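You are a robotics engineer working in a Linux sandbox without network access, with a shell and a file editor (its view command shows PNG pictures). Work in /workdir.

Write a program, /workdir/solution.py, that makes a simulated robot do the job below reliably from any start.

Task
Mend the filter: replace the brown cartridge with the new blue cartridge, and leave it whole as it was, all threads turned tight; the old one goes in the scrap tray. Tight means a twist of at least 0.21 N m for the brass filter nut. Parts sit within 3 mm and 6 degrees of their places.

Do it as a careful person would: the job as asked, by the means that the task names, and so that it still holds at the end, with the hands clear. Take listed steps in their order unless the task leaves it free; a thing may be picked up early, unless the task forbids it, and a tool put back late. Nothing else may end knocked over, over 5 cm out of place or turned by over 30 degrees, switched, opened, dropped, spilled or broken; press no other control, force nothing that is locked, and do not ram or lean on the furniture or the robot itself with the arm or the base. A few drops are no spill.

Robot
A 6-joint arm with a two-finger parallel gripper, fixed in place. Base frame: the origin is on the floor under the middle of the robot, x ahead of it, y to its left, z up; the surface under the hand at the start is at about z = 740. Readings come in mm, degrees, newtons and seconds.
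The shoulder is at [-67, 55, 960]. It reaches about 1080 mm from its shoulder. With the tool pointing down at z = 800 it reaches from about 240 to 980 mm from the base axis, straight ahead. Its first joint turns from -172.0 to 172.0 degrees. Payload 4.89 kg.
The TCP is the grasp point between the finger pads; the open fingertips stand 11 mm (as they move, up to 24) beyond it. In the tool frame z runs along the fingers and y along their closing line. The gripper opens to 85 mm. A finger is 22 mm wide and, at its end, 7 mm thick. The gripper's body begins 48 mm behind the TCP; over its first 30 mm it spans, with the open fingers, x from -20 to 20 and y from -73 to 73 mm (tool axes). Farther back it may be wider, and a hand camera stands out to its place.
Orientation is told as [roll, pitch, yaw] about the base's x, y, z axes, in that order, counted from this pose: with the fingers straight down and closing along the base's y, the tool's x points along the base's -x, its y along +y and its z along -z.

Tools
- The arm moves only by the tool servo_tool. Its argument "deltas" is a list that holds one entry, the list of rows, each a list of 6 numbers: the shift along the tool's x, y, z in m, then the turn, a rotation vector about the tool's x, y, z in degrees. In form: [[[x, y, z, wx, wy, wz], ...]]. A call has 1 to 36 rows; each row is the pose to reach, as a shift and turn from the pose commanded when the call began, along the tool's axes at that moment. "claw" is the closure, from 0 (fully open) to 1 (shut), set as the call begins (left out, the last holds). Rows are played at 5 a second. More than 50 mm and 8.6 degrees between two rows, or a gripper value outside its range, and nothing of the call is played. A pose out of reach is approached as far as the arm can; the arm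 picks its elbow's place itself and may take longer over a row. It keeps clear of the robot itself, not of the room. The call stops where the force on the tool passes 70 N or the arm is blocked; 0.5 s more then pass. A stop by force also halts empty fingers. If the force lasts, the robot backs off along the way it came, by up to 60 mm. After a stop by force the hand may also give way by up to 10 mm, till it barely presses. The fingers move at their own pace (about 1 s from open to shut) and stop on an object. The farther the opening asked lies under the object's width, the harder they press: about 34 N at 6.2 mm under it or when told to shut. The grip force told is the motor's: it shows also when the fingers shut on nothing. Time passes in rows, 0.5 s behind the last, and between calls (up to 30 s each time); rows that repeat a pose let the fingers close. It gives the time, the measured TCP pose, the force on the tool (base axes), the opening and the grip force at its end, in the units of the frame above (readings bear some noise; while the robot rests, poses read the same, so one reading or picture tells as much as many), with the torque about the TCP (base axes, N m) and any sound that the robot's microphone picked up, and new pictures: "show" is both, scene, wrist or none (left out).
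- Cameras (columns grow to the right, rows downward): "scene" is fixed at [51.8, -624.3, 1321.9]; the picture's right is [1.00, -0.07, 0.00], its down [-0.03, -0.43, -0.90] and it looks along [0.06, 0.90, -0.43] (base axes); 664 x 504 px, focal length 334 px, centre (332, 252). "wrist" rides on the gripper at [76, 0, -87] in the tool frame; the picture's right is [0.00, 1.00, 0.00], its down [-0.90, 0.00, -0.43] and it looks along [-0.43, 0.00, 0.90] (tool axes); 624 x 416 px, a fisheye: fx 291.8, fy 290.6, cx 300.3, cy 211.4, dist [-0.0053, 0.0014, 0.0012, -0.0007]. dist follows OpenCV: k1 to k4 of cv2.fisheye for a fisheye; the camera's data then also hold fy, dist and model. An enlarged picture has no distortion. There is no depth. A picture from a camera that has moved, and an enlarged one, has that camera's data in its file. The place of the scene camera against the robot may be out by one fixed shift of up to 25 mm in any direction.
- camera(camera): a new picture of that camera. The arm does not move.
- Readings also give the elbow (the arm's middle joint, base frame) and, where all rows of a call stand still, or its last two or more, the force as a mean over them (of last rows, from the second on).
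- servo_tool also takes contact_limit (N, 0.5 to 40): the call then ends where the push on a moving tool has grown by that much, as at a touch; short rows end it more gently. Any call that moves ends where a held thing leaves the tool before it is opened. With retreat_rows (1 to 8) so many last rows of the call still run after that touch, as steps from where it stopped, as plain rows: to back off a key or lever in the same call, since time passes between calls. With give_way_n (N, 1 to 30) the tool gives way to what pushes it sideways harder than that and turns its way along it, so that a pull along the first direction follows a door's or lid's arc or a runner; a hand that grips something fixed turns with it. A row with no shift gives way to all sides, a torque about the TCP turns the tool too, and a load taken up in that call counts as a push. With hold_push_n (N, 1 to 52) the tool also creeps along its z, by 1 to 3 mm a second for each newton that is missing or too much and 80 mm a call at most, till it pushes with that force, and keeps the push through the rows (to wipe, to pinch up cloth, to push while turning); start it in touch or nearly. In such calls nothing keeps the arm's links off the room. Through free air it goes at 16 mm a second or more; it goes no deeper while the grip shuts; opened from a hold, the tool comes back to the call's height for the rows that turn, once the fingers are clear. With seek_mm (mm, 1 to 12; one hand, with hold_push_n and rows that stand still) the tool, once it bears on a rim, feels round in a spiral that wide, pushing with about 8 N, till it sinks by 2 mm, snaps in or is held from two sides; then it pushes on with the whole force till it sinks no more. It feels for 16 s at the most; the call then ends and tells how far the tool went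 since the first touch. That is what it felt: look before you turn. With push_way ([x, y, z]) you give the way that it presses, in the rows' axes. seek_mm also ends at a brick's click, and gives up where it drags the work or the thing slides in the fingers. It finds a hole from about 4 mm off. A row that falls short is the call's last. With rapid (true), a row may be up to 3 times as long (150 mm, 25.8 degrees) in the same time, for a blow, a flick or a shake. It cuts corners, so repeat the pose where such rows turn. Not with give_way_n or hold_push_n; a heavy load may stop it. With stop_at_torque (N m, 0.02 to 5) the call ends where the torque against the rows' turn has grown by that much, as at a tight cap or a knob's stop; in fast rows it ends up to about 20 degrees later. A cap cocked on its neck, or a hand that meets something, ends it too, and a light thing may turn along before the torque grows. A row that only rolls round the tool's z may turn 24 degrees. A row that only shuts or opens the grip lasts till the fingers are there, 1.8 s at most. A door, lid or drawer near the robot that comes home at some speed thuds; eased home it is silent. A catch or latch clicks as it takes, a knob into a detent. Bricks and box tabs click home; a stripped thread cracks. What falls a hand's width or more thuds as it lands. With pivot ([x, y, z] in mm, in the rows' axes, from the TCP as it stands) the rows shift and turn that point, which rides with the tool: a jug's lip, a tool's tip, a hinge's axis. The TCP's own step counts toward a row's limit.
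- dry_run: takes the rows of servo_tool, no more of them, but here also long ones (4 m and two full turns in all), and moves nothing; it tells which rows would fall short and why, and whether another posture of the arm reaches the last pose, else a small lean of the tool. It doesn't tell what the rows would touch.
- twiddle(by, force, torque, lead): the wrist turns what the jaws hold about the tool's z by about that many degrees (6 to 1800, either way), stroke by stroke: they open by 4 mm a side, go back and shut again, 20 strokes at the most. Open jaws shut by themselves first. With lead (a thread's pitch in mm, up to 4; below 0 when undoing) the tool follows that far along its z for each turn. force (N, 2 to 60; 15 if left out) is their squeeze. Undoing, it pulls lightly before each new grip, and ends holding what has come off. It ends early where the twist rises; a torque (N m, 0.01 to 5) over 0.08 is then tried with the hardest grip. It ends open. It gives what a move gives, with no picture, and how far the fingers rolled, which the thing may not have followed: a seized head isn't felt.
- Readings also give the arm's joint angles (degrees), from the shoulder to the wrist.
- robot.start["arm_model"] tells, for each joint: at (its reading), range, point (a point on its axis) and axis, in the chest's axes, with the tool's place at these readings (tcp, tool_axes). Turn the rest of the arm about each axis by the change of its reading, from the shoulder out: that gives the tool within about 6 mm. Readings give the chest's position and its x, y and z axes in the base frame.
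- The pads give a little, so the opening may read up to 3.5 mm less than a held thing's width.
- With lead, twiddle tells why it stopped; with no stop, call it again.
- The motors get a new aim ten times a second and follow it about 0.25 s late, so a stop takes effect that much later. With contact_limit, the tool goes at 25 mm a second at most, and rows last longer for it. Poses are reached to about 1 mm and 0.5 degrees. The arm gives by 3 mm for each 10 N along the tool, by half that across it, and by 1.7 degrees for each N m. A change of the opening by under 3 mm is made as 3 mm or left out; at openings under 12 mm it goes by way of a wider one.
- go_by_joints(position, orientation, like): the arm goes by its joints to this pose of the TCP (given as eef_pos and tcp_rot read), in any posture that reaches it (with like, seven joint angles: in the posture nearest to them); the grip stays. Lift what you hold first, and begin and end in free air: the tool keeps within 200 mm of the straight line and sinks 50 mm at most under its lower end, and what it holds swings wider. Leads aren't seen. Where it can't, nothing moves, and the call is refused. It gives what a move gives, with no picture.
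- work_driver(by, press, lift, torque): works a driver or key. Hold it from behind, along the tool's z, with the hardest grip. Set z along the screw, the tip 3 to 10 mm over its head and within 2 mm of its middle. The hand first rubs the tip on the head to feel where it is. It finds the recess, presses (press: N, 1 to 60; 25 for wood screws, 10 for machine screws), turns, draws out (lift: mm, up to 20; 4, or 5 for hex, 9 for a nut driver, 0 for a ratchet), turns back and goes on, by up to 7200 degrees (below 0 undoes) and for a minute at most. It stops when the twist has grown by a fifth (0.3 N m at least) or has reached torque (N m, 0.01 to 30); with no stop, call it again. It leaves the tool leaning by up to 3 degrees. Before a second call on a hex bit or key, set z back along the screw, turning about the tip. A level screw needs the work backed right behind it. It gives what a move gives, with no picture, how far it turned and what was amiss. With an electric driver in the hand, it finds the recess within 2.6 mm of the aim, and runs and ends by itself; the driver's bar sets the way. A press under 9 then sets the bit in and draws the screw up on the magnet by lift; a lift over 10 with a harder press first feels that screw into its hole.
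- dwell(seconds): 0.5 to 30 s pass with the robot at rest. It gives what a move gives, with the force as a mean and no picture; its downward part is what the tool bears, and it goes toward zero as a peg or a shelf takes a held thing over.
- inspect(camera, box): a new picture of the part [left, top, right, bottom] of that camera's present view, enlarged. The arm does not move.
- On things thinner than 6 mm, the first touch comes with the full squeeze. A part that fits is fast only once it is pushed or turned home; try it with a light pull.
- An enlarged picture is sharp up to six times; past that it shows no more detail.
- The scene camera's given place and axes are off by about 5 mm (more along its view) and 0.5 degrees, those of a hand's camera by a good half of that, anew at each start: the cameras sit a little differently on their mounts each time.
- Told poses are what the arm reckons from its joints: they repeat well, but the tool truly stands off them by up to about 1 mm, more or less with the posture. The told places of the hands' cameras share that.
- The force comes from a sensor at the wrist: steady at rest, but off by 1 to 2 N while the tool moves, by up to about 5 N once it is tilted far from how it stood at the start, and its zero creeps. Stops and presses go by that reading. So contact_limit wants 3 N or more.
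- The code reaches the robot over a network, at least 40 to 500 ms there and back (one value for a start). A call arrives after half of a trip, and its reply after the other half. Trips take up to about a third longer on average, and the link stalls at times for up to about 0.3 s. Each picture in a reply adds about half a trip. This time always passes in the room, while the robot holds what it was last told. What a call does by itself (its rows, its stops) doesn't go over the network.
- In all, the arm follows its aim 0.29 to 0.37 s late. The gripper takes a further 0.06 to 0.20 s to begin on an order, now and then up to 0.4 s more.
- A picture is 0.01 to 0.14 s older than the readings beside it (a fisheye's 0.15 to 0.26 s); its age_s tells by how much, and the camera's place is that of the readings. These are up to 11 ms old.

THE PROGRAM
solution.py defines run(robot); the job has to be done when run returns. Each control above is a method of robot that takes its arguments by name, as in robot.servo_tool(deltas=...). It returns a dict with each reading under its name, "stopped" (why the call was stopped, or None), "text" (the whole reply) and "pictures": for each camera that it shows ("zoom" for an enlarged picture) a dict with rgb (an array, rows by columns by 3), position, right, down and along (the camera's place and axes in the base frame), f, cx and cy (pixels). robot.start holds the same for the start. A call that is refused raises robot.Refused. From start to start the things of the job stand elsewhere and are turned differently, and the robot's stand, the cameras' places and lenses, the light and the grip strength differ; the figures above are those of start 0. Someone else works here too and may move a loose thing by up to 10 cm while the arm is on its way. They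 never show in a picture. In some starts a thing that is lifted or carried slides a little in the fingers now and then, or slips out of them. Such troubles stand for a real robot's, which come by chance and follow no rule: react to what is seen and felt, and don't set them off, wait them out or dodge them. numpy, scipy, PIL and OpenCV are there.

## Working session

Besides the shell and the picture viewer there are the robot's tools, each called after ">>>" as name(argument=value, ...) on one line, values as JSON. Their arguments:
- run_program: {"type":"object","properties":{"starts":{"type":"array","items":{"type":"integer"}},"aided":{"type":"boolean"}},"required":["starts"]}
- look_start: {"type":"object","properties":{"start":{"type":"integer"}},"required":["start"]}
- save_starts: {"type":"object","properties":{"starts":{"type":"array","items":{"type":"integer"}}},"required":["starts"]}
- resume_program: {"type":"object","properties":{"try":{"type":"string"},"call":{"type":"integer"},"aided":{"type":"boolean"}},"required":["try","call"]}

Start 0 reads:
time: 0.0
eef_pos: [154.1, 555.9, 1128.9]
tcp_rot: [0.0, 0.0, 0.0]
wrist_force: [0.0, 0.0, 0.0]
wrist_torque: [0.0, 0.0, 0.0]
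finger_gap: 85.2
grasp_force: 0.1
joint angles: [66.6, 7.5, 0.0, 84.0, 91.6, 90.0, 66.7]
elbow: [76.0, 54.0, 1381.0]
chest position: [-0.0, -0.1, 960.0]
chest axes: [[1.0, 0.0, 0.0], [0.0, 1.0, 0.0], [0.0, 0.0, 1.0]]
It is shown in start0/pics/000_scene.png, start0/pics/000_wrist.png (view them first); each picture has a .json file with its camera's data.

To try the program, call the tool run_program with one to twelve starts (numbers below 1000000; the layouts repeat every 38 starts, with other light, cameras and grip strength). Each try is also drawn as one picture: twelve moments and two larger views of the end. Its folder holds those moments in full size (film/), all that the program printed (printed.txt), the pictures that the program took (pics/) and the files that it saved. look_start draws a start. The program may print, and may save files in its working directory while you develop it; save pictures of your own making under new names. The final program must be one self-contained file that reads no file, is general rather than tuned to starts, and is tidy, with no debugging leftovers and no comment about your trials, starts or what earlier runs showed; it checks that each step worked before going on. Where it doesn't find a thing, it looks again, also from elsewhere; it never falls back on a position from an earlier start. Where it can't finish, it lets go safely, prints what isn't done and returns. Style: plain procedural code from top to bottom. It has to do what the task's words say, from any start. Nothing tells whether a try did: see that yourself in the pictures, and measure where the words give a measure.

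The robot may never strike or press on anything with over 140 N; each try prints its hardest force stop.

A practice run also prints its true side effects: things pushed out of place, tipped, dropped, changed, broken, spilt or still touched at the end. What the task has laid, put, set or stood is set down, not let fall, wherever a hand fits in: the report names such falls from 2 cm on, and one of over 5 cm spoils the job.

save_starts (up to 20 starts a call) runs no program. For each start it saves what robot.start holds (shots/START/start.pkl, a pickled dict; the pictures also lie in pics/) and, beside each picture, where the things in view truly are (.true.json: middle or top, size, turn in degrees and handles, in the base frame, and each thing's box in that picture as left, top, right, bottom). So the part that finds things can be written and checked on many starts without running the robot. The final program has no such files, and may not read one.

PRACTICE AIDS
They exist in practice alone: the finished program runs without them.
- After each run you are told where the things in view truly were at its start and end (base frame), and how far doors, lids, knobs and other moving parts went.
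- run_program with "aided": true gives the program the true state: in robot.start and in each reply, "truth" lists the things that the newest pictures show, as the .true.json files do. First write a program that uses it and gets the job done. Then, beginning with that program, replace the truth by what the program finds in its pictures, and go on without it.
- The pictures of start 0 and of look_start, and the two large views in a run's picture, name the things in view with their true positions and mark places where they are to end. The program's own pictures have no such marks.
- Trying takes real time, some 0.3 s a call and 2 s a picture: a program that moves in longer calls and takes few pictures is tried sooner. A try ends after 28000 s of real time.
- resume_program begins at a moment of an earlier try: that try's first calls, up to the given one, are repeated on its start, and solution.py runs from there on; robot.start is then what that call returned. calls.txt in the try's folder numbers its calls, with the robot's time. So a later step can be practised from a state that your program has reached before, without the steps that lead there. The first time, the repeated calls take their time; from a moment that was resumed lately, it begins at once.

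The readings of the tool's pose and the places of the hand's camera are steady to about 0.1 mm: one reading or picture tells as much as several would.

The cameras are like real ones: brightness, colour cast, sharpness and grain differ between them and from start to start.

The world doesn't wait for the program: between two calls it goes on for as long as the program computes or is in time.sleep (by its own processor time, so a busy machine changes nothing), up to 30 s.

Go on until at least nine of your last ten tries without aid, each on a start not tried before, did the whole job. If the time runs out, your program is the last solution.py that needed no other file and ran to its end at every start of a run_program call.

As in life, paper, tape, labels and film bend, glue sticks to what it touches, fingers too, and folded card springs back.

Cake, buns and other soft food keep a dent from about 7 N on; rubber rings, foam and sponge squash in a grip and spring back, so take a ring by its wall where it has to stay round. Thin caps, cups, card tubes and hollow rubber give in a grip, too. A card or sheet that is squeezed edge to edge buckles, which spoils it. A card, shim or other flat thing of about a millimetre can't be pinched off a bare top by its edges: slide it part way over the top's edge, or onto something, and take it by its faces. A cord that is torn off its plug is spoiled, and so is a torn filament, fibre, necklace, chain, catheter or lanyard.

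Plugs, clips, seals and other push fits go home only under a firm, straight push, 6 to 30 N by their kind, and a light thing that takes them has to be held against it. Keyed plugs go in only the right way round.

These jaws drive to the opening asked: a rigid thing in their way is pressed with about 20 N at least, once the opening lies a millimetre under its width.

```bash
cd /workdir; ls -laR . | head -50; cat start0/pics/*.json; nproc; python3 -c "import cv2, numpy, scipy; print(cv2.__version__, numpy.__version__, scipy.__version__)"
```

```text
.:
total 16
drwxr-xr-x  4 agent agent 4096 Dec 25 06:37 .
drwxr-xr-x 22 root  root  4096 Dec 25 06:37 ..
drwxr-xr-x  2 agent agent 4096 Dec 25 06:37 pics
drwxr-xr-x  3 agent agent 4096 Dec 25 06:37 start0

./pics:
total 8
drwxr-xr-x 2 agent agent 4096 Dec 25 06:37 .
drwxr-xr-x 4 agent agent 4096 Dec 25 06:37 ..

./start0:
total 12
drwxr-xr-x 3 agent agent 4096 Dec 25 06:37 .
drwxr-xr-x 4 agent agent 4096 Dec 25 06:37 ..
drwxr-xr-x 2 agent agent 4096 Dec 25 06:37 pics

./start0/pics:
total 888
drwxr-xr-x 2 agent agent   4096 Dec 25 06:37 .
drwxr-xr-x 3 agent agent   4096 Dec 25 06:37 ..
-rw-r--r-- 1 agent agent    196 Jan  1  1970 000_scene.json
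-rw-r--r-- 1 agent agent 533202 Jan  1  1970 000_scene.png
-rw-r--r-- 1 agent agent    269 Jan  1  1970 000_wrist.json
-rw-r--r-- 1 agent agent 353994 Jan  1  1970 000_wrist.png
{"position": [51.8, -624.3, 1321.9], "right": [0.9974, -0.0717, 0.0], "down": [-0.0307, -0.4271, -0.9037], "along": [0.0648, 0.9014, -0.4282], "f": 334.4, "cx": 332.0, "cy": 252.0, "age_s": 0.021}{"position": [77.5, 555.8, 1215.6], "right": [-0.0001, 1.0, -0.0001], "down": [0.902, 0.0001, 0.4318], "along": [0.4318, -0.0001, -0.902], "f": 291.8, "cx": 300.3, "cy": 211.4, "fy": 290.6, "dist": [-0.0053, 0.0014, 0.0012, -0.0007], "model": "fisheye", "age_s": 0.174}2
4.12.0 2.3.5 1.16.1
```

View /workdir/start0/pics/000_scene.png

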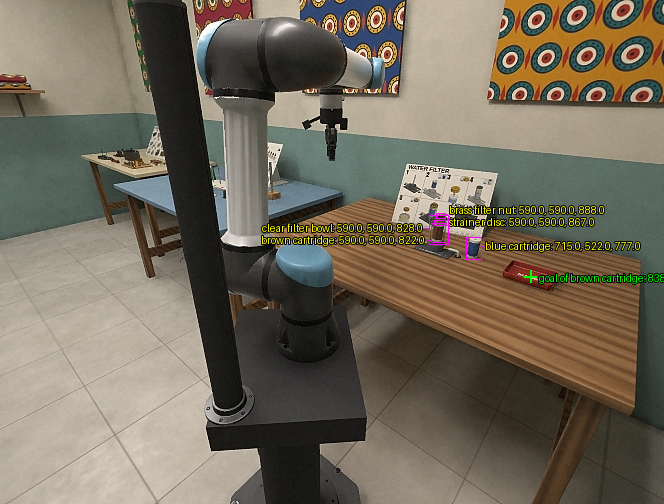

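View /workdir/start0/pics/000_wrist.png

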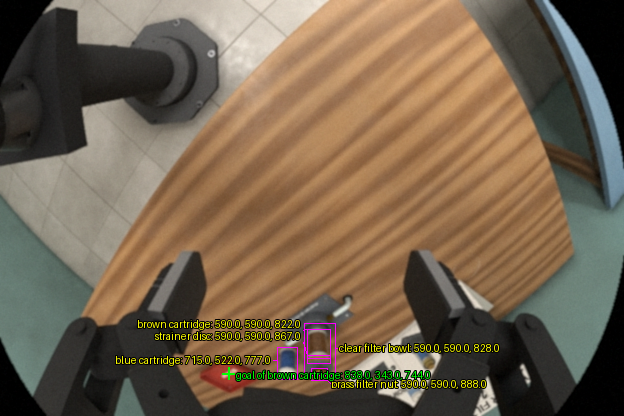

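>>> save_starts(starts=[0,1,2,3,4,5,6,7,8,9,10,11,12,13,14,15,16,17,18,19])

```text
shots/0: start.pkl, pics/000_scene.true.json, pics/000_wrist.true.json
shots/1: start.pkl, pics/000_scene.true.json, pics/000_wrist.true.json
shots/2: start.pkl, pics/000_scene.true.json, pics/000_wrist.true.json
shots/3: start.pkl, pics/000_scene.true.json, pics/000_wrist.true.json
shots/4: start.pkl, pics/000_scene.true.json, pics/000_wrist.true.json
shots/5: start.pkl, pics/000_scene.true.json, pics/000_wrist.true.json
shots/6: start.pkl, pics/000_scene.true.json, pics/000_wrist.true.json
shots/7: start.pkl, pics/000_scene.true.json, pics/000_wrist.true.json
shots/8: start.pkl, pics/000_scene.true.json, pics/000_wrist.true.json
shots/9: start.pkl, pics/000_scene.true.json, pics/000_wrist.true.json
shots/10: start.pkl, pics/000_scene.true.json, pics/000_wrist.true.json
shots/11: start.pkl, pics/000_scene.true.json, pics/000_wrist.true.json
shots/12: start.pkl, pics/000_scene.true.json, pics/000_wrist.true.json
shots/13: start.pkl, pics/000_scene.true.json, pics/000_wrist.true.json
shots/14: start.pkl, pics/000_scene.true.json, pics/000_wrist.true.json
shots/15: start.pkl, pics/000_scene.true.json, pics/000_wrist.true.json
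shots/16: start.pkl, pics/000_scene.true.json, pics/000_wrist.true.json
shots/17: start.pkl, pics/000_scene.true.json, pics/000_wrist.true.json
shots/18: start.pkl, pics/000_scene.true.json, pics/000_wrist.true.json
shots/19: start.pkl, pics/000_scene.true.json, pics/000_wrist.true.json
```

>>> look_start(start=1)

```text
time: 0.0
eef_pos: [557.3, -57.3, 1090.6]
tcp_rot: [0.0, 0.0, 0.1]
wrist_force: [0.0, 0.0, 0.0]
wrist_torque: [0.0, 0.0, 0.0]
finger_gap: 85.0
grasp_force: 0.0
joint angles: [-22.1, -0.8, 0.0, 98.5, 97.7, 90.0, -22.2]
elbow: [57.2, 9.1, 1385.2]
chest position: [0.0, 0.0, 960.0]
chest axes: [[1.0, 0.0004, 0.0], [-0.0004, 1.0, 0.0], [0.0, 0.0, 1.0]]
pictures: runs/002_start1/pics/000_scene.png, runs/002_start1/pics/000_wrist.png
```

```bash
cd /workdir; cat shots/0/pics/000_scene.true.json; echo; cat shots/0/pics/000_wrist.true.json; echo; python3 -c "
import pickle
d=pickle.load(open('shots/0/start.pkl','rb'))
for k,v in d.items():
    if k=='pictures':
        for c,p in v.items():
            print(c,{a:(b if a!='rgb' else b.shape) for a,b in p.items()})
    else: print(k,repr(v))
"
```

```text
{"time_s": 0.0, "things": [{"name": "blue cartridge", "centre": [715.0, 522.0, 777.0], "size": [42.0, 42.0, 75.0], "yaw": 101.0, "tilt": 0, "foot_top_z": [740.0, 815.0], "box": [466, 237, 481, 259]}, {"name": "strainer disc", "centre": [590.0, 590.0, 867.0], "size": [44.0, 44.0, 16.0], "yaw": -45.0, "tilt": 0, "foot_top_z": [859.0, 875.0], "box": [434, 220, 445, 225]}, {"name": "clear filter bowl", "centre": [590.0, 590.0, 828.0], "size": [58.0, 57.0, 105.0], "yaw": -45.0, "tilt": 0, "foot_top_z": [776.0, 881.0], "box": [429, 215, 448, 244]}, {"name": "brass filter nut", "centre": [590.0, 590.0, 888.0], "size": [32.0, 30.0, 15.0], "yaw": -45.0, "tilt": 0, "foot_top_z":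 [881.0, 896.0], "box": [436, 213, 445, 218]}, {"name": "brown cartridge", "centre": [590.0, 590.0, 822.0], "size": [42.0, 42.0, 75.0], "yaw": -45.0, "tilt": 0, "foot_top_z": [784.0, 859.0], "box": [431, 223, 445, 242]}, {"name": "scrap", "top": [838.0, 343.0, 744.0], "size": [144.0, 114.0], "yaw": -45.0}]}
{"time_s": 0.0, "things": [{"name": "blue cartridge", "centre": [715.0, 522.0, 777.0], "size": [42.0, 42.0, 75.0], "yaw": 101.0, "tilt": 0, "foot_top_z": [740.0, 815.0], "box": [277, 347, 297, 379]}, {"name": "strainer disc", "centre": [590.0, 590.0, 867.0], "size": [44.0, 44.0, 16.0], "yaw": -45.0, "tilt": 0, "foot_top_z": [859.0, 875.0], "box": [307, 355, 330, 363]}, {"name": "clear filter bowl", "centre": [590.0, 590.0, 828.0], "size": [58.0, 57.0, 105.0], "yaw": -45.0, "tilt": 0, "foot_top_z": [776.0, 881.0], "box": [304, 323, 335, 375]}, {"name": "brass filter nut", "centre": [590.0, 590.0, 888.0], "size": [32.0, 30.0, 15.0], "yaw": -45.0, "tilt": 0, "foot_top_z": [881.0, 896.0], "box": [311, 368, 327, 380]}, {"name": "brown cartridge", "centre": [590.0, 590.0, 822.0], "size": [42.0, 42.0, 75.0], "yaw": -45.0, "tilt": 0, "foot_top_z": [784.0, 859.0], "box": [307, 329, 330, 358]}, {"name": "scrap", "top": [838.0, 343.0, 744.0], "size": [144.0, 114.0], "yaw": -45.0}]}
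stopped None
text 'time: 0.0\neef_pos: [154.1, 555.9, 1128.9]\ntcp_rot: [0.0, 0.0, 0.0]\nwrist_force: [0.0, 0.0, 0.0]\nwrist_torque: [0.0, 0.0, 0.0]\nfinger_gap: 85.2\ngrasp_force: 0.1\njoint angles: [66.6, 7.5, 0.0, 84.0, 91.6, 90.0, 66.7]\nelbow: [76.0, 54.0, 1381.0]\nchest position: [-0.0, -0.1, 960.0]\nchest axes: [[1.0, 0.0, 0.0], [0.0, 1.0, 0.0], [0.0, 0.0, 1.0]]'
time 0.0
eef_pos [154.1, 555.9, 1128.9]
tcp_rot [0.0, 0.0, 0.0]
wrist_force [0.0, 0.0, 0.0]
wrist_torque [0.0, 0.0, 0.0]
finger_gap 85.2
grasp_force 0.1
joint angles [66.6, 7.5, 0.0, 84.0, 91.6, 90.0, 66.7]
elbow [76.0, 54.0, 1381.0]
chest position [-0.0, -0.1, 960.0]
chest axes [[1.0, 0.0, 0.0], [0.0, 1.0, 0.0], [0.0, 0.0, 1.0]]
scene {'position': array([  51.8, -624.3, 1321.9]), 'right': array([ 0.9974, -0.0717,  0.    ]), 'down': array([-0.0307, -0.4271, -0.9037]), 'along': array([ 0.0648,  0.9014, -0.4282]), 'f': 334.4, 'cx': 332.0, 'cy': 252.0, 'age_s': 0.021, 'rgb': (504, 664, 3)}
wrist {'position': array([  77.5,  555.8, 1215.6]), 'right': array([-1.e-04,  1.e+00, -1.e-04]), 'down': array([9.020e-01, 1.000e-04, 4.318e-01]), 'along': array([ 4.318e-01, -1.000e-04, -9.020e-01]), 'f': 291.8, 'cx': 300.3, 'cy': 211.4, 'fy': 290.6, 'dist': array([-0.0053,  0.0014,  0.0012, -0.0007]), 'model': 'fisheye', 'age_s': 0.174, 'rgb': (416, 624, 3)}
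arm_model {'at': [66.63, 7.55, 0.0, 83.98, 91.56, 89.99, 66.65], 'range': [[-170.0, 170.0], [-95.0, 112.0], [0.0, 0.0], [2.0, 164.0], [-66.0, 273.0], [-170.0, 170.0], [-175.0, 175.0]], 'point': [[60.0, 0.0, 0.0], [-66.7, 54.7, 0.0], [-66.7, 54.7, 0.0], [75.7, 54.0, 421.3], [231.1, 413.7, 410.9], [114.5, 464.1, 410.9], [154.2, 556.0, 310.9]], 'axis': [[0.0, 0.0, 1.0], [-0.918, 0.3966, 0.0], [0.0, 0.0, 0.0], [-0.918, 0.3966, 0.0], [0.918, -0.3966, 0.0], [-0.3966, -0.918, -0.0005], [0.0001, 0.0005, -1.0]], 'slides': [False, False, False, False, False, False, False], 'tcp': [154.2, 556.0, 168.9], 'tool_axes': [[-1.0, 0.0003, -0.0001], [0.0003, 1.0, 0.0005], [0.0001, 0.0005, -1.0]]}
```

View /workdir/runs/002_start1/pics/000_scene.png

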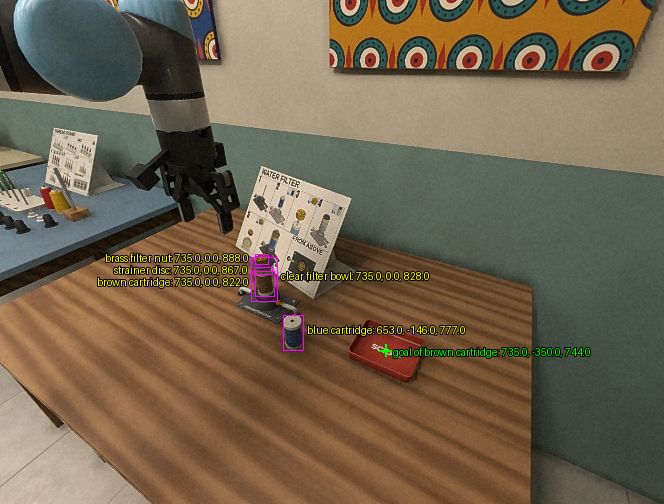

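View /workdir/runs/002_start1/pics/000_wrist.png

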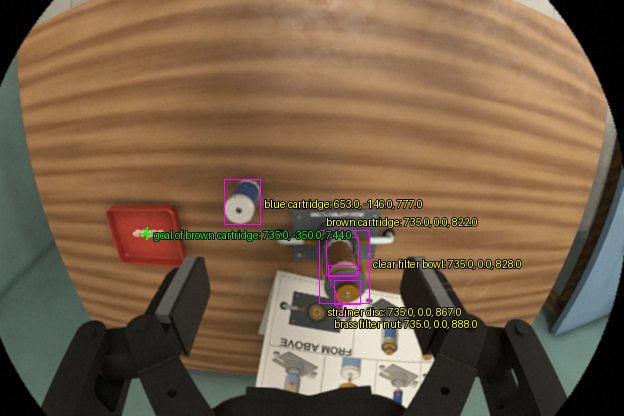

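>>> save_starts(starts=[20,21,22,23,24,25,26,27,28,29,30,31,32,33,34,35,36,37,38,39])

```text
shots/20: start.pkl, pics/000_scene.true.json, pics/000_wrist.true.json
shots/21: start.pkl, pics/000_scene.true.json, pics/000_wrist.true.json
shots/22: start.pkl, pics/000_scene.true.json, pics/000_wrist.true.json
shots/23: start.pkl, pics/000_scene.true.json, pics/000_wrist.true.json
shots/24: start.pkl, pics/000_scene.true.json, pics/000_wrist.true.json
shots/25: start.pkl, pics/000_scene.true.json, pics/000_wrist.true.json
shots/26: start.pkl, pics/000_scene.true.json, pics/000_wrist.true.json
shots/27: start.pkl, pics/000_scene.true.json, pics/000_wrist.true.json
shots/28: start.pkl, pics/000_scene.true.json, pics/000_wrist.true.json
shots/29: start.pkl, pics/000_scene.true.json, pics/000_wrist.true.json
shots/30: start.pkl, pics/000_scene.true.json, pics/000_wrist.true.json
shots/31: start.pkl, pics/000_scene.true.json, pics/000_wrist.true.json
shots/32: start.pkl, pics/000_scene.true.json, pics/000_wrist.true.json
shots/33: start.pkl, pics/000_scene.true.json, pics/000_wrist.true.json
shots/34: start.pkl, pics/000_scene.true.json, pics/000_wrist.true.json
shots/35: start.pkl, pics/000_scene.true.json, pics/000_wrist.true.json
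shots/36: start.pkl, pics/000_scene.true.json, pics/000_wrist.true.json
shots/37: start.pkl, pics/000_scene.true.json, pics/000_wrist.true.json
shots/38: start.pkl, pics/000_scene.true.json, pics/000_wrist.true.json
shots/39: start.pkl, pics/000_scene.true.json, pics/000_wrist.true.json
```

```bash
cd /workdir; mkdir -p dev; cat > dev/summ.py <<'E'
import pickle, json, glob, numpy as np
for s in range(40):
    d=pickle.load(open(f'shots/{s}/start.pkl','rb'))
    th={}
    for c in ('scene','wrist'):
        for t in json.load(open(f'shots/{s}/pics/000_{c}.true.json'))['things']:
            th[t['name']]=t
    print(s,'eef',d['eef_pos'],d['tcp_rot'],'sc',d['pictures']['scene']['position'], 'f',d['pictures']['scene']['f'], d['pictures']['scene']['rgb'].shape, d['pictures']['wrist']['rgb'].shape, d['pictures']['wrist']['f'],d['pictures']['wrist'].get('model'))
    print('    ',' | '.join(f"{n[:10]} {[int(x) for x in t.get('centre',t.get('top'))]} {[int(x) for x in t['size']]} {int(t['yaw'])}" for n,t in th.items()))
E
python3 dev/summ.py
```

```text
0 eef [154.1, 555.9, 1128.9] [0.0, 0.0, 0.0] sc [  51.8 -624.3 1321.9] f 334.4 (504, 664, 3) (416, 624, 3) 291.8 fisheye
     blue cartr [715, 522, 777] [42, 42, 75] 101 | strainer d [590, 590, 867] [44, 44, 16] -45 | clear filt [590, 590, 828] [58, 57, 105] -45 | brass filt [590, 590, 888] [32, 30, 15] -45 | brown cart [590, 590, 822] [42, 42, 75] -45 | scrap [838, 343, 744] [144, 114] -45
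1 eef [557.3, -57.3, 1090.6] [0.0, 0.0, 0.1] sc [ 241.2 -488.3 1318.9] f 310.4 (504, 664, 3) (416, 624, 3) 291.8 fisheye
     blue cartr [653, -146, 777] [42, 42, 75] 44 | strainer d [735, 0, 867] [44, 44, 16] -90 | clear filt [735, 0, 828] [58, 57, 105] -90 | brass filt [735, 0, 888] [32, 30, 15] -90 | brown cart [735, 0, 822] [42, 42, 75] -90 | scrap [735, -350, 744] [144, 114] -90
2 eef [500.6, 380.2, 1083.6] [0.0, 0.0, 0.0] sc [  65.2 -477.3 1325.8] f 249.9 (504, 664, 3) (416, 624, 3) 291.8 fisheye
     blue cartr [694, 412, 777] [42, 42, 75] -142 | strainer d [626, 626, 867] [44, 44, 16] -45 | clear filt [626, 626, 828] [58, 57, 105] -45 | brass filt [626, 626, 888] [32, 30, 15] -45 | brown cart [626, 626, 822] [42, 42, 75] -45 | scrap [873, 378, 744] [144, 114] -45
3 eef [519.8, 23.8, 1163.2] [0.0, 0.0, 0.0] sc [ 241.4 -482.5 1327.1] f 274.9 (504, 664, 3) (416, 624, 3) 291.8 fisheye
     blue cartr [721, 378, 777] [42, 42, 75] -92 | strainer d [626, 555, 867] [44, 44, 16] -45 | clear filt [626, 555, 828] [58, 57, 105] -45 | brass filt [626, 555, 888] [32, 30, 15] -45 | brown cart [626, 555, 822] [42, 42, 75] -45 | scrap [873, 308, 744] [144, 114] -45
4 eef [551.3, 100.1, 1086.8] [0.0, 0.0, 0.0] sc [ 238.7  628.6 1330.8] f 251.5 (504, 664, 3) (416, 624, 3) 291.8 fisheye
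     blue cartr [913, -269, 777] [42, 42, 75] 40 | clear filt [900, -185, 828] [58, 57, 105] -180 | brass filt [900, -185, 888] [32, 30, 15] -180 | brown cart [900, -185, 822] [42, 42, 75] 180 | scrap [620, -148, 744] [144, 114] 86 | scrap tray [620, -148, 752] [150, 120, 25] 86
5 eef [559.1, -35.6, 1183.1] [0.0, 0.0, 0.0] sc [  64.4  629.6 1480.4] f 284.2 (504, 664, 3) (416, 624, 3) 291.8 fisheye
     blue cartr [656, 26, 777] [42, 42, 75] 43 | strainer d [835, 100, 867] [44, 44, 16] -90 | clear filt [835, 100, 828] [58, 57, 105] -90 | brass filt [835, 100, 888] [32, 30, 15] -90 | brown cart [835, 100, 822] [42, 42, 75] -90 | scrap [835, -250, 744] [144, 114] -90
6 eef [575.9, 61.8, 1144.5] [0.0, 0.0, 0.1] sc [ 420.6  632.7 1324.5] f 340.4 (504, 664, 3) (416, 624, 3) 291.8 fisheye
     blue cartr [907, -68, 777] [42, 42, 75] 154 | strainer d [885, 100, 867] [44, 44, 16] -90 | clear filt [885, 100, 828] [58, 57, 105] -90 | brass filt [885, 100, 888] [32, 30, 15] -90 | brown cart [885, 100, 822] [42, 42, 75] -90 | scrap [738, -160, 744] [144, 114] 64
7 eef [336.1, 508.8, 1130.1] [0.1, -0.2, 0.1] sc [ 230.4 -479.1 1317.7] f 253.7 (504, 664, 3) (416, 624, 3) 291.8 fisheye
     blue cartr [683, 477, 777] [42, 42, 75] 133 | strainer d [661, 661, 867] [44, 44, 16] -45 | clear filt [661, 661, 828] [58, 57, 105] -45 | brass filt [661, 661, 888] [32, 30, 15] -45 | brown cart [661, 661, 822] [42, 42, 75] -45 | scrap [812, 446, 744] [144, 114] 56
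8 eef [601.8, -81.5, 1096.1] [0.0, -0.1, 0.0] sc [ 240.7 -635.3 1320.9] f 328.8 (504, 664, 3) (416, 624, 3) 291.8 fisheye
     blue cartr [777, 632, 777] [42, 42, 75] -137 | strainer d [661, 590, 867] [44, 44, 16] -45 | clear filt [661, 590, 828] [58, 57, 105] -45 | brass filt [661, 590, 888] [32, 30, 15] -45 | brown cart [661, 590, 822] [42, 42, 75] -45 | scrap [909, 343, 744] [144, 114] -45
9 eef [510.1, 137.7, 1081.7] [0.0, 0.0, 0.0] sc [  63.3 -624.8 1331.5] f 337.0 (504, 664, 3) (416, 624, 3) 291.8 fisheye
     blue cartr [766, 577, 777] [42, 42, 75] 45 | strainer d [555, 696, 867] [44, 44, 16] -45 | clear filt [555, 696, 828] [58, 57, 105] -45 | brass filt [555, 696, 888] [32, 30, 15] -45 | brown cart [555, 696, 822] [42, 42, 75] -45 | scrap [697, 424, 744] [144, 114] -65
10 eef [399.9, 306.7, 1147.9] [0.0, 0.0, 0.0] sc [ 226.1 -625.5 1480.8] f 337.6 (504, 664, 3) (416, 624, 3) 291.8 fisheye
     blue cartr [648, -9, 777] [42, 42, 75] 170 | strainer d [785, 150, 867] [44, 44, 16] -90 | clear filt [785, 150, 828] [58, 57, 105] -90 | brass filt [785, 150, 888] [32, 30, 15] -90 | brown cart [785, 150, 822] [42, 42, 75] -90 | scrap [785, -200, 744] [144, 114] -90
11 eef [-267.5, 392.3, 1178.4] [0.0, 0.2, 0.0] sc [ 380.7 -628.9 1333.8] f 253.6 (504, 664, 3) (416, 624, 3) 291.8 fisheye
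     blue cartr [197, 811, 777] [42, 42, 75] -34 | strainer d [0, 835, 867] [44, 44, 16] 0 | clear filt [0, 835, 828] [58, 57, 105] 0 | brass filt [0, 835, 888] [32, 30, 15] 0 | brown cart [0, 835, 822] [42, 42, 75] 0 | scrap [350, 835, 744] [144, 114] 0
12 eef [180.8, 542.5, 1106.1] [0.0, 0.1, 0.1] sc [  61.3 -479.5 1317.9] f 296.5 (504, 664, 3) (416, 624, 3) 291.8 fisheye
     blue cartr [581, 462, 777] [42, 42, 75] 167 | strainer d [555, 626, 867] [44, 44, 16] -45 | clear filt [555, 626, 828] [58, 57, 105] -45 | brass filt [555, 626, 888] [32, 30, 15] -45 | brown cart [555, 626, 822] [42, 42, 75] -45 | scrap [803, 378, 744] [144, 114] -45
13 eef [228.2, 441.0, 1113.3] [-0.2, 0.0, -0.1] sc [  69.4 -483.7 1321.1] f 295.9 (504, 664, 3) (416, 624, 3) 291.8 fisheye
     blue cartr [559, 407, 777] [42, 42, 75] 11 | strainer d [555, 626, 867] [44, 44, 16] -45 | clear filt [555, 626, 828] [58, 57, 105] -45 | brass filt [555, 626, 888] [32, 30, 15] -45 | brown cart [555, 626, 822] [42, 42, 75] -45 | scrap [803, 378, 744] [144, 114] -45
14 eef [484.1, 136.3, 1154.8] [-0.1, 0.0, -0.2] sc [  58.  -623.6 1326.6] f 298.0 (504, 664, 3) (416, 624, 3) 291.8 fisheye
     blue cartr [404, 583, 777] [42, 42, 75] 153 | strainer d [555, 696, 867] [44, 44, 16] -45 | clear filt [555, 696, 828] [58, 57, 105] -45 | brass filt [555, 696, 888] [32, 30, 15] -45 | brown cart [555, 696, 822] [42, 42, 75] -45 | scrap [803, 449, 744] [144, 114] -45
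15 eef [328.7, 494.6, 1103.2] [0.0, 0.0, 0.0] sc [  56.3 -622.9 1327.7] f 332.9 (504, 664, 3) (416, 624, 3) 291.8 fisheye
     blue cartr [671, 566, 777] [42, 42, 75] 3 | clear filt [555, 696, 828] [58, 57, 105] -45 | brown cart [555, 696, 822] [42, 42, 75] -45 | scrap [803, 449, 744] [144, 114] -45
16 eef [-39.9, 522.0, 1164.8] [0.0, 0.0, 0.0] sc [ 221.7 -476.3 1318.2] f 273.5 (504, 664, 3) (416, 624, 3) 291.8 fisheye
     blue cartr [153, 834, 777] [42, 42, 75] 59 | strainer d [0, 785, 867] [44, 44, 16] 0 | clear filt [0, 785, 828] [58, 57, 105] 0 | brass filt [0, 785, 888] [32, 30, 15] 0 | brown cart [0, 785, 822] [42, 42, 75] 0 | scrap [199, 649, 744] [144, 114] 135
17 eef [547.4, -120.1, 1109.8] [0.0, 0.0, 0.1] sc [ 411.9  624.9 1327.7] f 252.2 (504, 664, 3) (416, 624, 3) 291.8 fisheye
     blue cartr [693, -53, 777] [42, 42, 75] -89 | strainer d [785, 50, 867] [44, 44, 16] -90 | clear filt [785, 50, 828] [58, 57, 105] -90 | brass filt [785, 50, 888] [32, 30, 15] -90 | brown cart [785, 50, 822] [42, 42, 75] -90 | scrap [785, -300, 744] [144, 114] -90
18 eef [485.1, 217.2, 1177.2] [-0.2, -0.2, 0.0] sc [  70.1 -629.7 1335.2] f 293.2 (504, 664, 3) (416, 624, 3) 291.8 fisheye
     blue cartr [600, 412, 777] [42, 42, 75] 75 | strainer d [555, 555, 867] [44, 44, 16] -45 | clear filt [555, 555, 828] [58, 57, 105] -45 | brass filt [555, 555, 888] [32, 30, 15] -45 | brown cart [555, 555, 822] [42, 42, 75] -45 | scrap [803, 308, 744] [144, 114] -45
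19 eef [211.1, 412.5, 1082.9] [-0.1, 0.0, 0.0] sc [  53.3 -626.7 1318.1] f 280.1 (504, 664, 3) (416, 624, 3) 291.8 fisheye
     blue cartr [589, 346, 777] [42, 42, 75] 28 | clear filt [484, 626, 828] [58, 57, 105] -45 | brown cart [484, 626, 822] [42, 42, 75] -45 | scrap [732, 378, 744] [144, 114] -45
20 eef [404.2, 295.8, 1178.7] [0.0, 0.0, 0.0] sc [ 235.1 -484.7 1475.3] f 316.3 (504, 664, 3) (416, 624, 3) 291.8 fisheye
     blue cartr [656, -52, 777] [42, 42, 75] 132 | strainer d [735, 150, 867] [44, 44, 16] -90 | clear filt [735, 150, 828] [58, 57, 105] -90 | brass filt [735, 150, 888] [32, 30, 15] -90 | brown cart [735, 150, 822] [42, 42, 75] -90 | scrap [735, -200, 744] [144, 114] -90
21 eef [11.1, 560.0, 1091.1] [0.0, 0.0, 0.0] sc [ 222.1  633.9 1470.6] f 283.9 (504, 664, 3) (416, 624, 3) 291.8 fisheye
     blue cartr [433, 369, 777] [42, 42, 75] 32 | clear filt [484, 626, 828] [58, 57, 105] -45 | brass filt [484, 626, 888] [32, 30, 15] -45 | brown cart [484, 626, 822] [42, 42, 75] -45 | scrap [655, 438, 744] [144, 114] 5
22 eef [518.3, 195.9, 1147.4] [0.0, -0.1, 0.1] sc [ 411.6 -479.1 1318.6] f 298.9 (504, 664, 3) (416, 624, 3) 291.8 fisheye
     blue cartr [492, 502, 777] [42, 42, 75] 85 | strainer d [590, 590, 867] [44, 44, 16] -45 | clear filt [590, 590, 828] [58, 57, 105] -45 | brass filt [590, 590, 888] [32, 30, 15] -45 | brown cart [590, 590, 822] [42, 42, 75] -45 | scrap [838, 343, 744] [144, 114] -45
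23 eef [213.2, 427.6, 1091.1] [0.0, -0.1, 0.0] sc [  61.7 -624.  1333.9] f 269.4 (504, 664, 3) (416, 624, 3) 291.8 fisheye
     blue cartr [610, 609, 777] [42, 42, 75] -177 | strainer d [484, 696, 867] [44, 44, 16] -45 | clear filt [484, 696, 828] [58, 57, 105] -45 | brass filt [484, 696, 888] [32, 30, 15] -45 | brown cart [484, 696, 822] [42, 42, 75] -45 | scrap [732, 449, 744] [144, 114] -45
24 eef [480.7, -166.7, 1090.3] [0.0, 0.0, 0.0] sc [  64.   483.6 1475.5] f 293.6 (504, 664, 3) (416, 624, 3) 291.8 fisheye
     blue cartr [670, 0, 777] [42, 42, 75] 92 | clear filt [785, 50, 828] [58, 57, 105] -90 | brass filt [785, 50, 888] [32, 30, 15] -90 | brown cart [785, 50, 822] [42, 42, 75] -90 | scrap [785, -300, 744] [144, 114] -90
25 eef [360.4, -363.0, 1168.0] [-0.1, 0.0, 0.1] sc [ 237.1  478.7 1325.7] f 295.3 (504, 664, 3) (416, 624, 3) 291.8 fisheye
     blue cartr [458, -485, 777] [42, 42, 75] 32 | strainer d [626, -485, 867] [44, 44, 16] -135 | clear filt [626, -485, 828] [58, 57, 105] -135 | brass filt [626, -485, 888] [32, 30, 15] -135 | brown cart [626, -485, 822] [42, 42, 75] -135 | scrap [378, -732, 744] [144, 114] -135
26 eef [399.2, 266.0, 1185.8] [0.0, 0.0, 0.0] sc [  62.  -624.1 1333. ] f 267.0 (504, 664, 3) (416, 624, 3) 291.8 fisheye
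     blue cartr [600, 348, 777] [42, 42, 75] 13 | strainer d [520, 520, 867] [44, 44, 16] -45 | clear filt [520, 520, 828] [58, 57, 105] -45 | brass filt [520, 520, 888] [32, 30, 15] -45 | brown cart [520, 520, 822] [42, 42, 75] -45 | scrap [767, 272, 744] [144, 114] -45
27 eef [455.3, 130.4, 1163.0] [0.0, 0.0, 0.0] sc [  70.7  488.3 1318.3] f 316.2 (504, 664, 3) (416, 624, 3) 291.8 fisheye
     blue cartr [822, 566, 777] [42, 42, 75] -70 | strainer d [626, 626, 867] [44, 44, 16] -45 | clear filt [626, 626, 828] [58, 57, 105] -45 | brass filt [626, 626, 888] [32, 30, 15] -45 | brown cart [626, 626, 822] [42, 42, 75] -45 | scrap [798, 385, 744] [144, 114] 95
28 eef [151.5, 539.5, 1138.9] [0.0, 0.0, 0.0] sc [ 407.7 -476.8 1319.2] f 271.1 (504, 664, 3) (416, 624, 3) 291.8 fisheye
     blue cartr [514, 413, 777] [42, 42, 75] -67 | strainer d [555, 626, 867] [44, 44, 16] -45 | clear filt [555, 626, 828] [58, 57, 105] -45 | brass filt [555, 626, 888] [32, 30, 15] -45 | brown cart [555, 626, 822] [42, 42, 75] -45 | scrap [727, 479, 744] [144, 114] -3
29 eef [558.9, 59.7, 1184.3] [0.0, -0.1, 0.0] sc [  53.6 -472.5 1327.3] f 311.0 (504, 664, 3) (416, 624, 3) 291.8 fisheye
     blue cartr [750, 559, 777] [42, 42, 75] -2 | strainer d [626, 626, 867] [44, 44, 16] -45 | clear filt [626, 626, 828] [58, 57, 105] -45 | brass filt [626, 626, 888] [32, 30, 15] -45 | brown cart [626, 626, 822] [42, 42, 75] -45 | scrap [767, 361, 744] [144, 114] 46
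30 eef [450.0, 199.3, 1124.1] [0.0, -0.1, 0.0] sc [  75.  -636.6 1330.8] f 266.1 (504, 664, 3) (416, 624, 3) 291.8 fisheye
     blue cartr [627, -162, 777] [42, 42, 75] 170 | strainer d [835, 50, 867] [44, 44, 16] -90 | clear filt [835, 50, 828] [58, 57, 105] -90 | brass filt [835, 50, 888] [32, 30, 15] -90 | brown cart [835, 50, 822] [42, 42, 75] -90 | scrap [835, -300, 744] [144, 114] -90
31 eef [299.2, 464.6, 1142.4] [0.1, -0.1, 0.0] sc [  62.2 -474.4 1331.5] f 322.0 (504, 664, 3) (416, 624, 3) 291.8 fisheye
     blue cartr [480, 467, 777] [42, 42, 75] 123 | strainer d [484, 696, 867] [44, 44, 16] -45 | clear filt [484, 696, 828] [58, 57, 105] -45 | brass filt [484, 696, 888] [32, 30, 15] -45 | brown cart [484, 696, 822] [42, 42, 75] -45 | scrap [732, 449, 744] [144, 114] -45
32 eef [560.0, 29.1, 1181.4] [0.0, -0.1, 0.0] sc [  54.3 -622.6 1327.2] f 279.0 (504, 664, 3) (416, 624, 3) 291.8 fisheye
     blue cartr [660, 693, 777] [42, 42, 75] -63 | strainer d [484, 697, 867] [44, 44, 16] -45 | clear filt [484, 697, 828] [58, 57, 105] -45 | brass filt [484, 697, 888] [32, 30, 15] -45 | brown cart [484, 697, 822] [42, 42, 75] -45 | scrap [732, 449, 744] [144, 114] -45
33 eef [447.5, 295.0, 1177.6] [0.0, 0.1, 0.2] sc [ 211.2 -473.9 1486.8] f 320.6 (504, 664, 3) (416, 624, 3) 291.8 fisheye
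     blue cartr [174, 587, 777] [42, 42, 75] -146 | strainer d [50, 785, 867] [44, 44, 16] 0 | clear filt [50, 785, 828] [58, 57, 105] 0 | brass filt [50, 785, 888] [32, 30, 15] 0 | brown cart [50, 785, 822] [42, 42, 75] 0 | scrap [400, 785, 744] [144, 114] 0
34 eef [467.6, 113.0, 1136.8] [0.0, 0.0, 0.0] sc [  58.6 -623.3 1328.7] f 269.0 (504, 664, 3) (416, 624, 3) 291.8 fisheye
     blue cartr [645, 339, 777] [42, 42, 75] -174 | strainer d [520, 520, 867] [44, 44, 16] -45 | clear filt [520, 520, 828] [58, 57, 105] -45 | brass filt [520, 520, 888] [32, 30, 15] -45 | brown cart [520, 520, 822] [42, 42, 75] -45 | scrap [767, 272, 744] [144, 114] -45
35 eef [442.2, 299.2, 1104.2] [0.0, 0.0, 0.0] sc [ 219.4  637.8 1468.3] f 326.7 (504, 664, 3) (416, 624, 3) 291.8 fisheye
     blue cartr [355, 526, 777] [42, 42, 75] 103 | strainer d [414, 626, 867] [44, 44, 16] -45 | clear filt [414, 626, 828] [58, 57, 105] -45 | brass filt [414, 626, 888] [32, 30, 15] -45 | brown cart [414, 626, 822] [42, 42, 75] -45 | scrap [544, 367, 744] [144, 114] -33 | scrap tray [544, 367, 752] [150, 120, 25] -33
36 eef [252.9, -500.2, 1183.7] [-0.1, 0.0, 0.0] sc [ 411.9  626.5 1323. ] f 316.2 (504, 664, 3) (416, 624, 3) 291.8 fisheye
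     blue cartr [516, -545, 777] [42, 42, 75] 127 | strainer d [626, -414, 867] [44, 44, 16] -135 | clear filt [626, -414, 828] [58, 57, 105] -135 | brass filt [626, -414, 888] [32, 30, 15] -135 | brown cart [626, -414, 822] [42, 42, 75] -135 | scrap [378, -661, 744] [144, 114] -135
37 eef [471.3, 206.5, 1117.0] [0.0, 0.0, 0.1] sc [ 226.5 -629.3 1475.6] f 291.6 (504, 664, 3) (416, 624, 3) 291.8 fisheye
     blue cartr [865, 493, 777] [42, 42, 75] 55 | strainer d [661, 590, 867] [44, 44, 16] -45 | clear filt [661, 590, 828] [58, 57, 105] -45 | brass filt [661, 590, 888] [32, 30, 15] -45 | brown cart [661, 590, 822] [42, 42, 75] -45 | scrap [909, 343, 744] [144, 114] -45
38 eef [404.8, 239.4, 1102.0] [0.1, -0.1, 0.0] sc [  48.6 -475.9 1318.9] f 261.1 (504, 664, 3) (416, 624, 3) 291.8 fisheye
     blue cartr [715, 522, 777] [42, 42, 75] 101 | strainer d [590, 590, 867] [44, 44, 16] -45 | clear filt [590, 590, 828] [58, 57, 105] -45 | brass filt [590, 590, 888] [32, 30, 15] -45 | brown cart [590, 590, 822] [42, 42, 75] -45 | scrap [838, 343, 744] [144, 114] -45
39 eef [594.3, -57.1, 1091.5] [0.0, -0.1, 0.0] sc [  60.1  624.5 1326.2] f 301.6 (504, 664, 3) (416, 624, 3) 291.8 fisheye
     blue cartr [653, -146, 777] [42, 42, 75] 44 | strainer d [735, 0, 867] [44, 44, 16] -90 | clear filt [735, 0, 828] [58, 57, 105] -90 | brass filt [735, 0, 888] [32, 30, 15] -90 | brown cart [735, 0, 822] [42, 42, 75] -90 | scrap [735, -350, 744] [144, 114] -90
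```

```bash
cd /workdir; cat > dev/mosaic.py <<'E'
import pickle, sys, numpy as np, cv2
cam=sys.argv[1]; ids=[int(x) for x in sys.argv[3:]]
ims=[]
for s in ids:
    d=pickle.load(open(f'shots/{s}/start.pkl','rb'))
    im=d['pictures'][cam]['rgb'][:,:,::-1].copy()
    cv2.putText(im,str(s),(5,25),0,0.9,(0,255,0),2)
    ims.append(im)
while len(ims)%3: ims.append(np.zeros_like(ims[0]))
cv2.imwrite(sys.argv[2],np.vstack([np.hstack(ims[i:i+3]) for i in range(0,len(ims),3)]))
E
python3 dev/mosaic.py scene dev/m1.png 2 3 4 5 6 7 11 15 25;  python3 dev/mosaic.py wrist dev/m2.png 2 3 4 5 6 7 11 15 25
```

```text
(no output)
```

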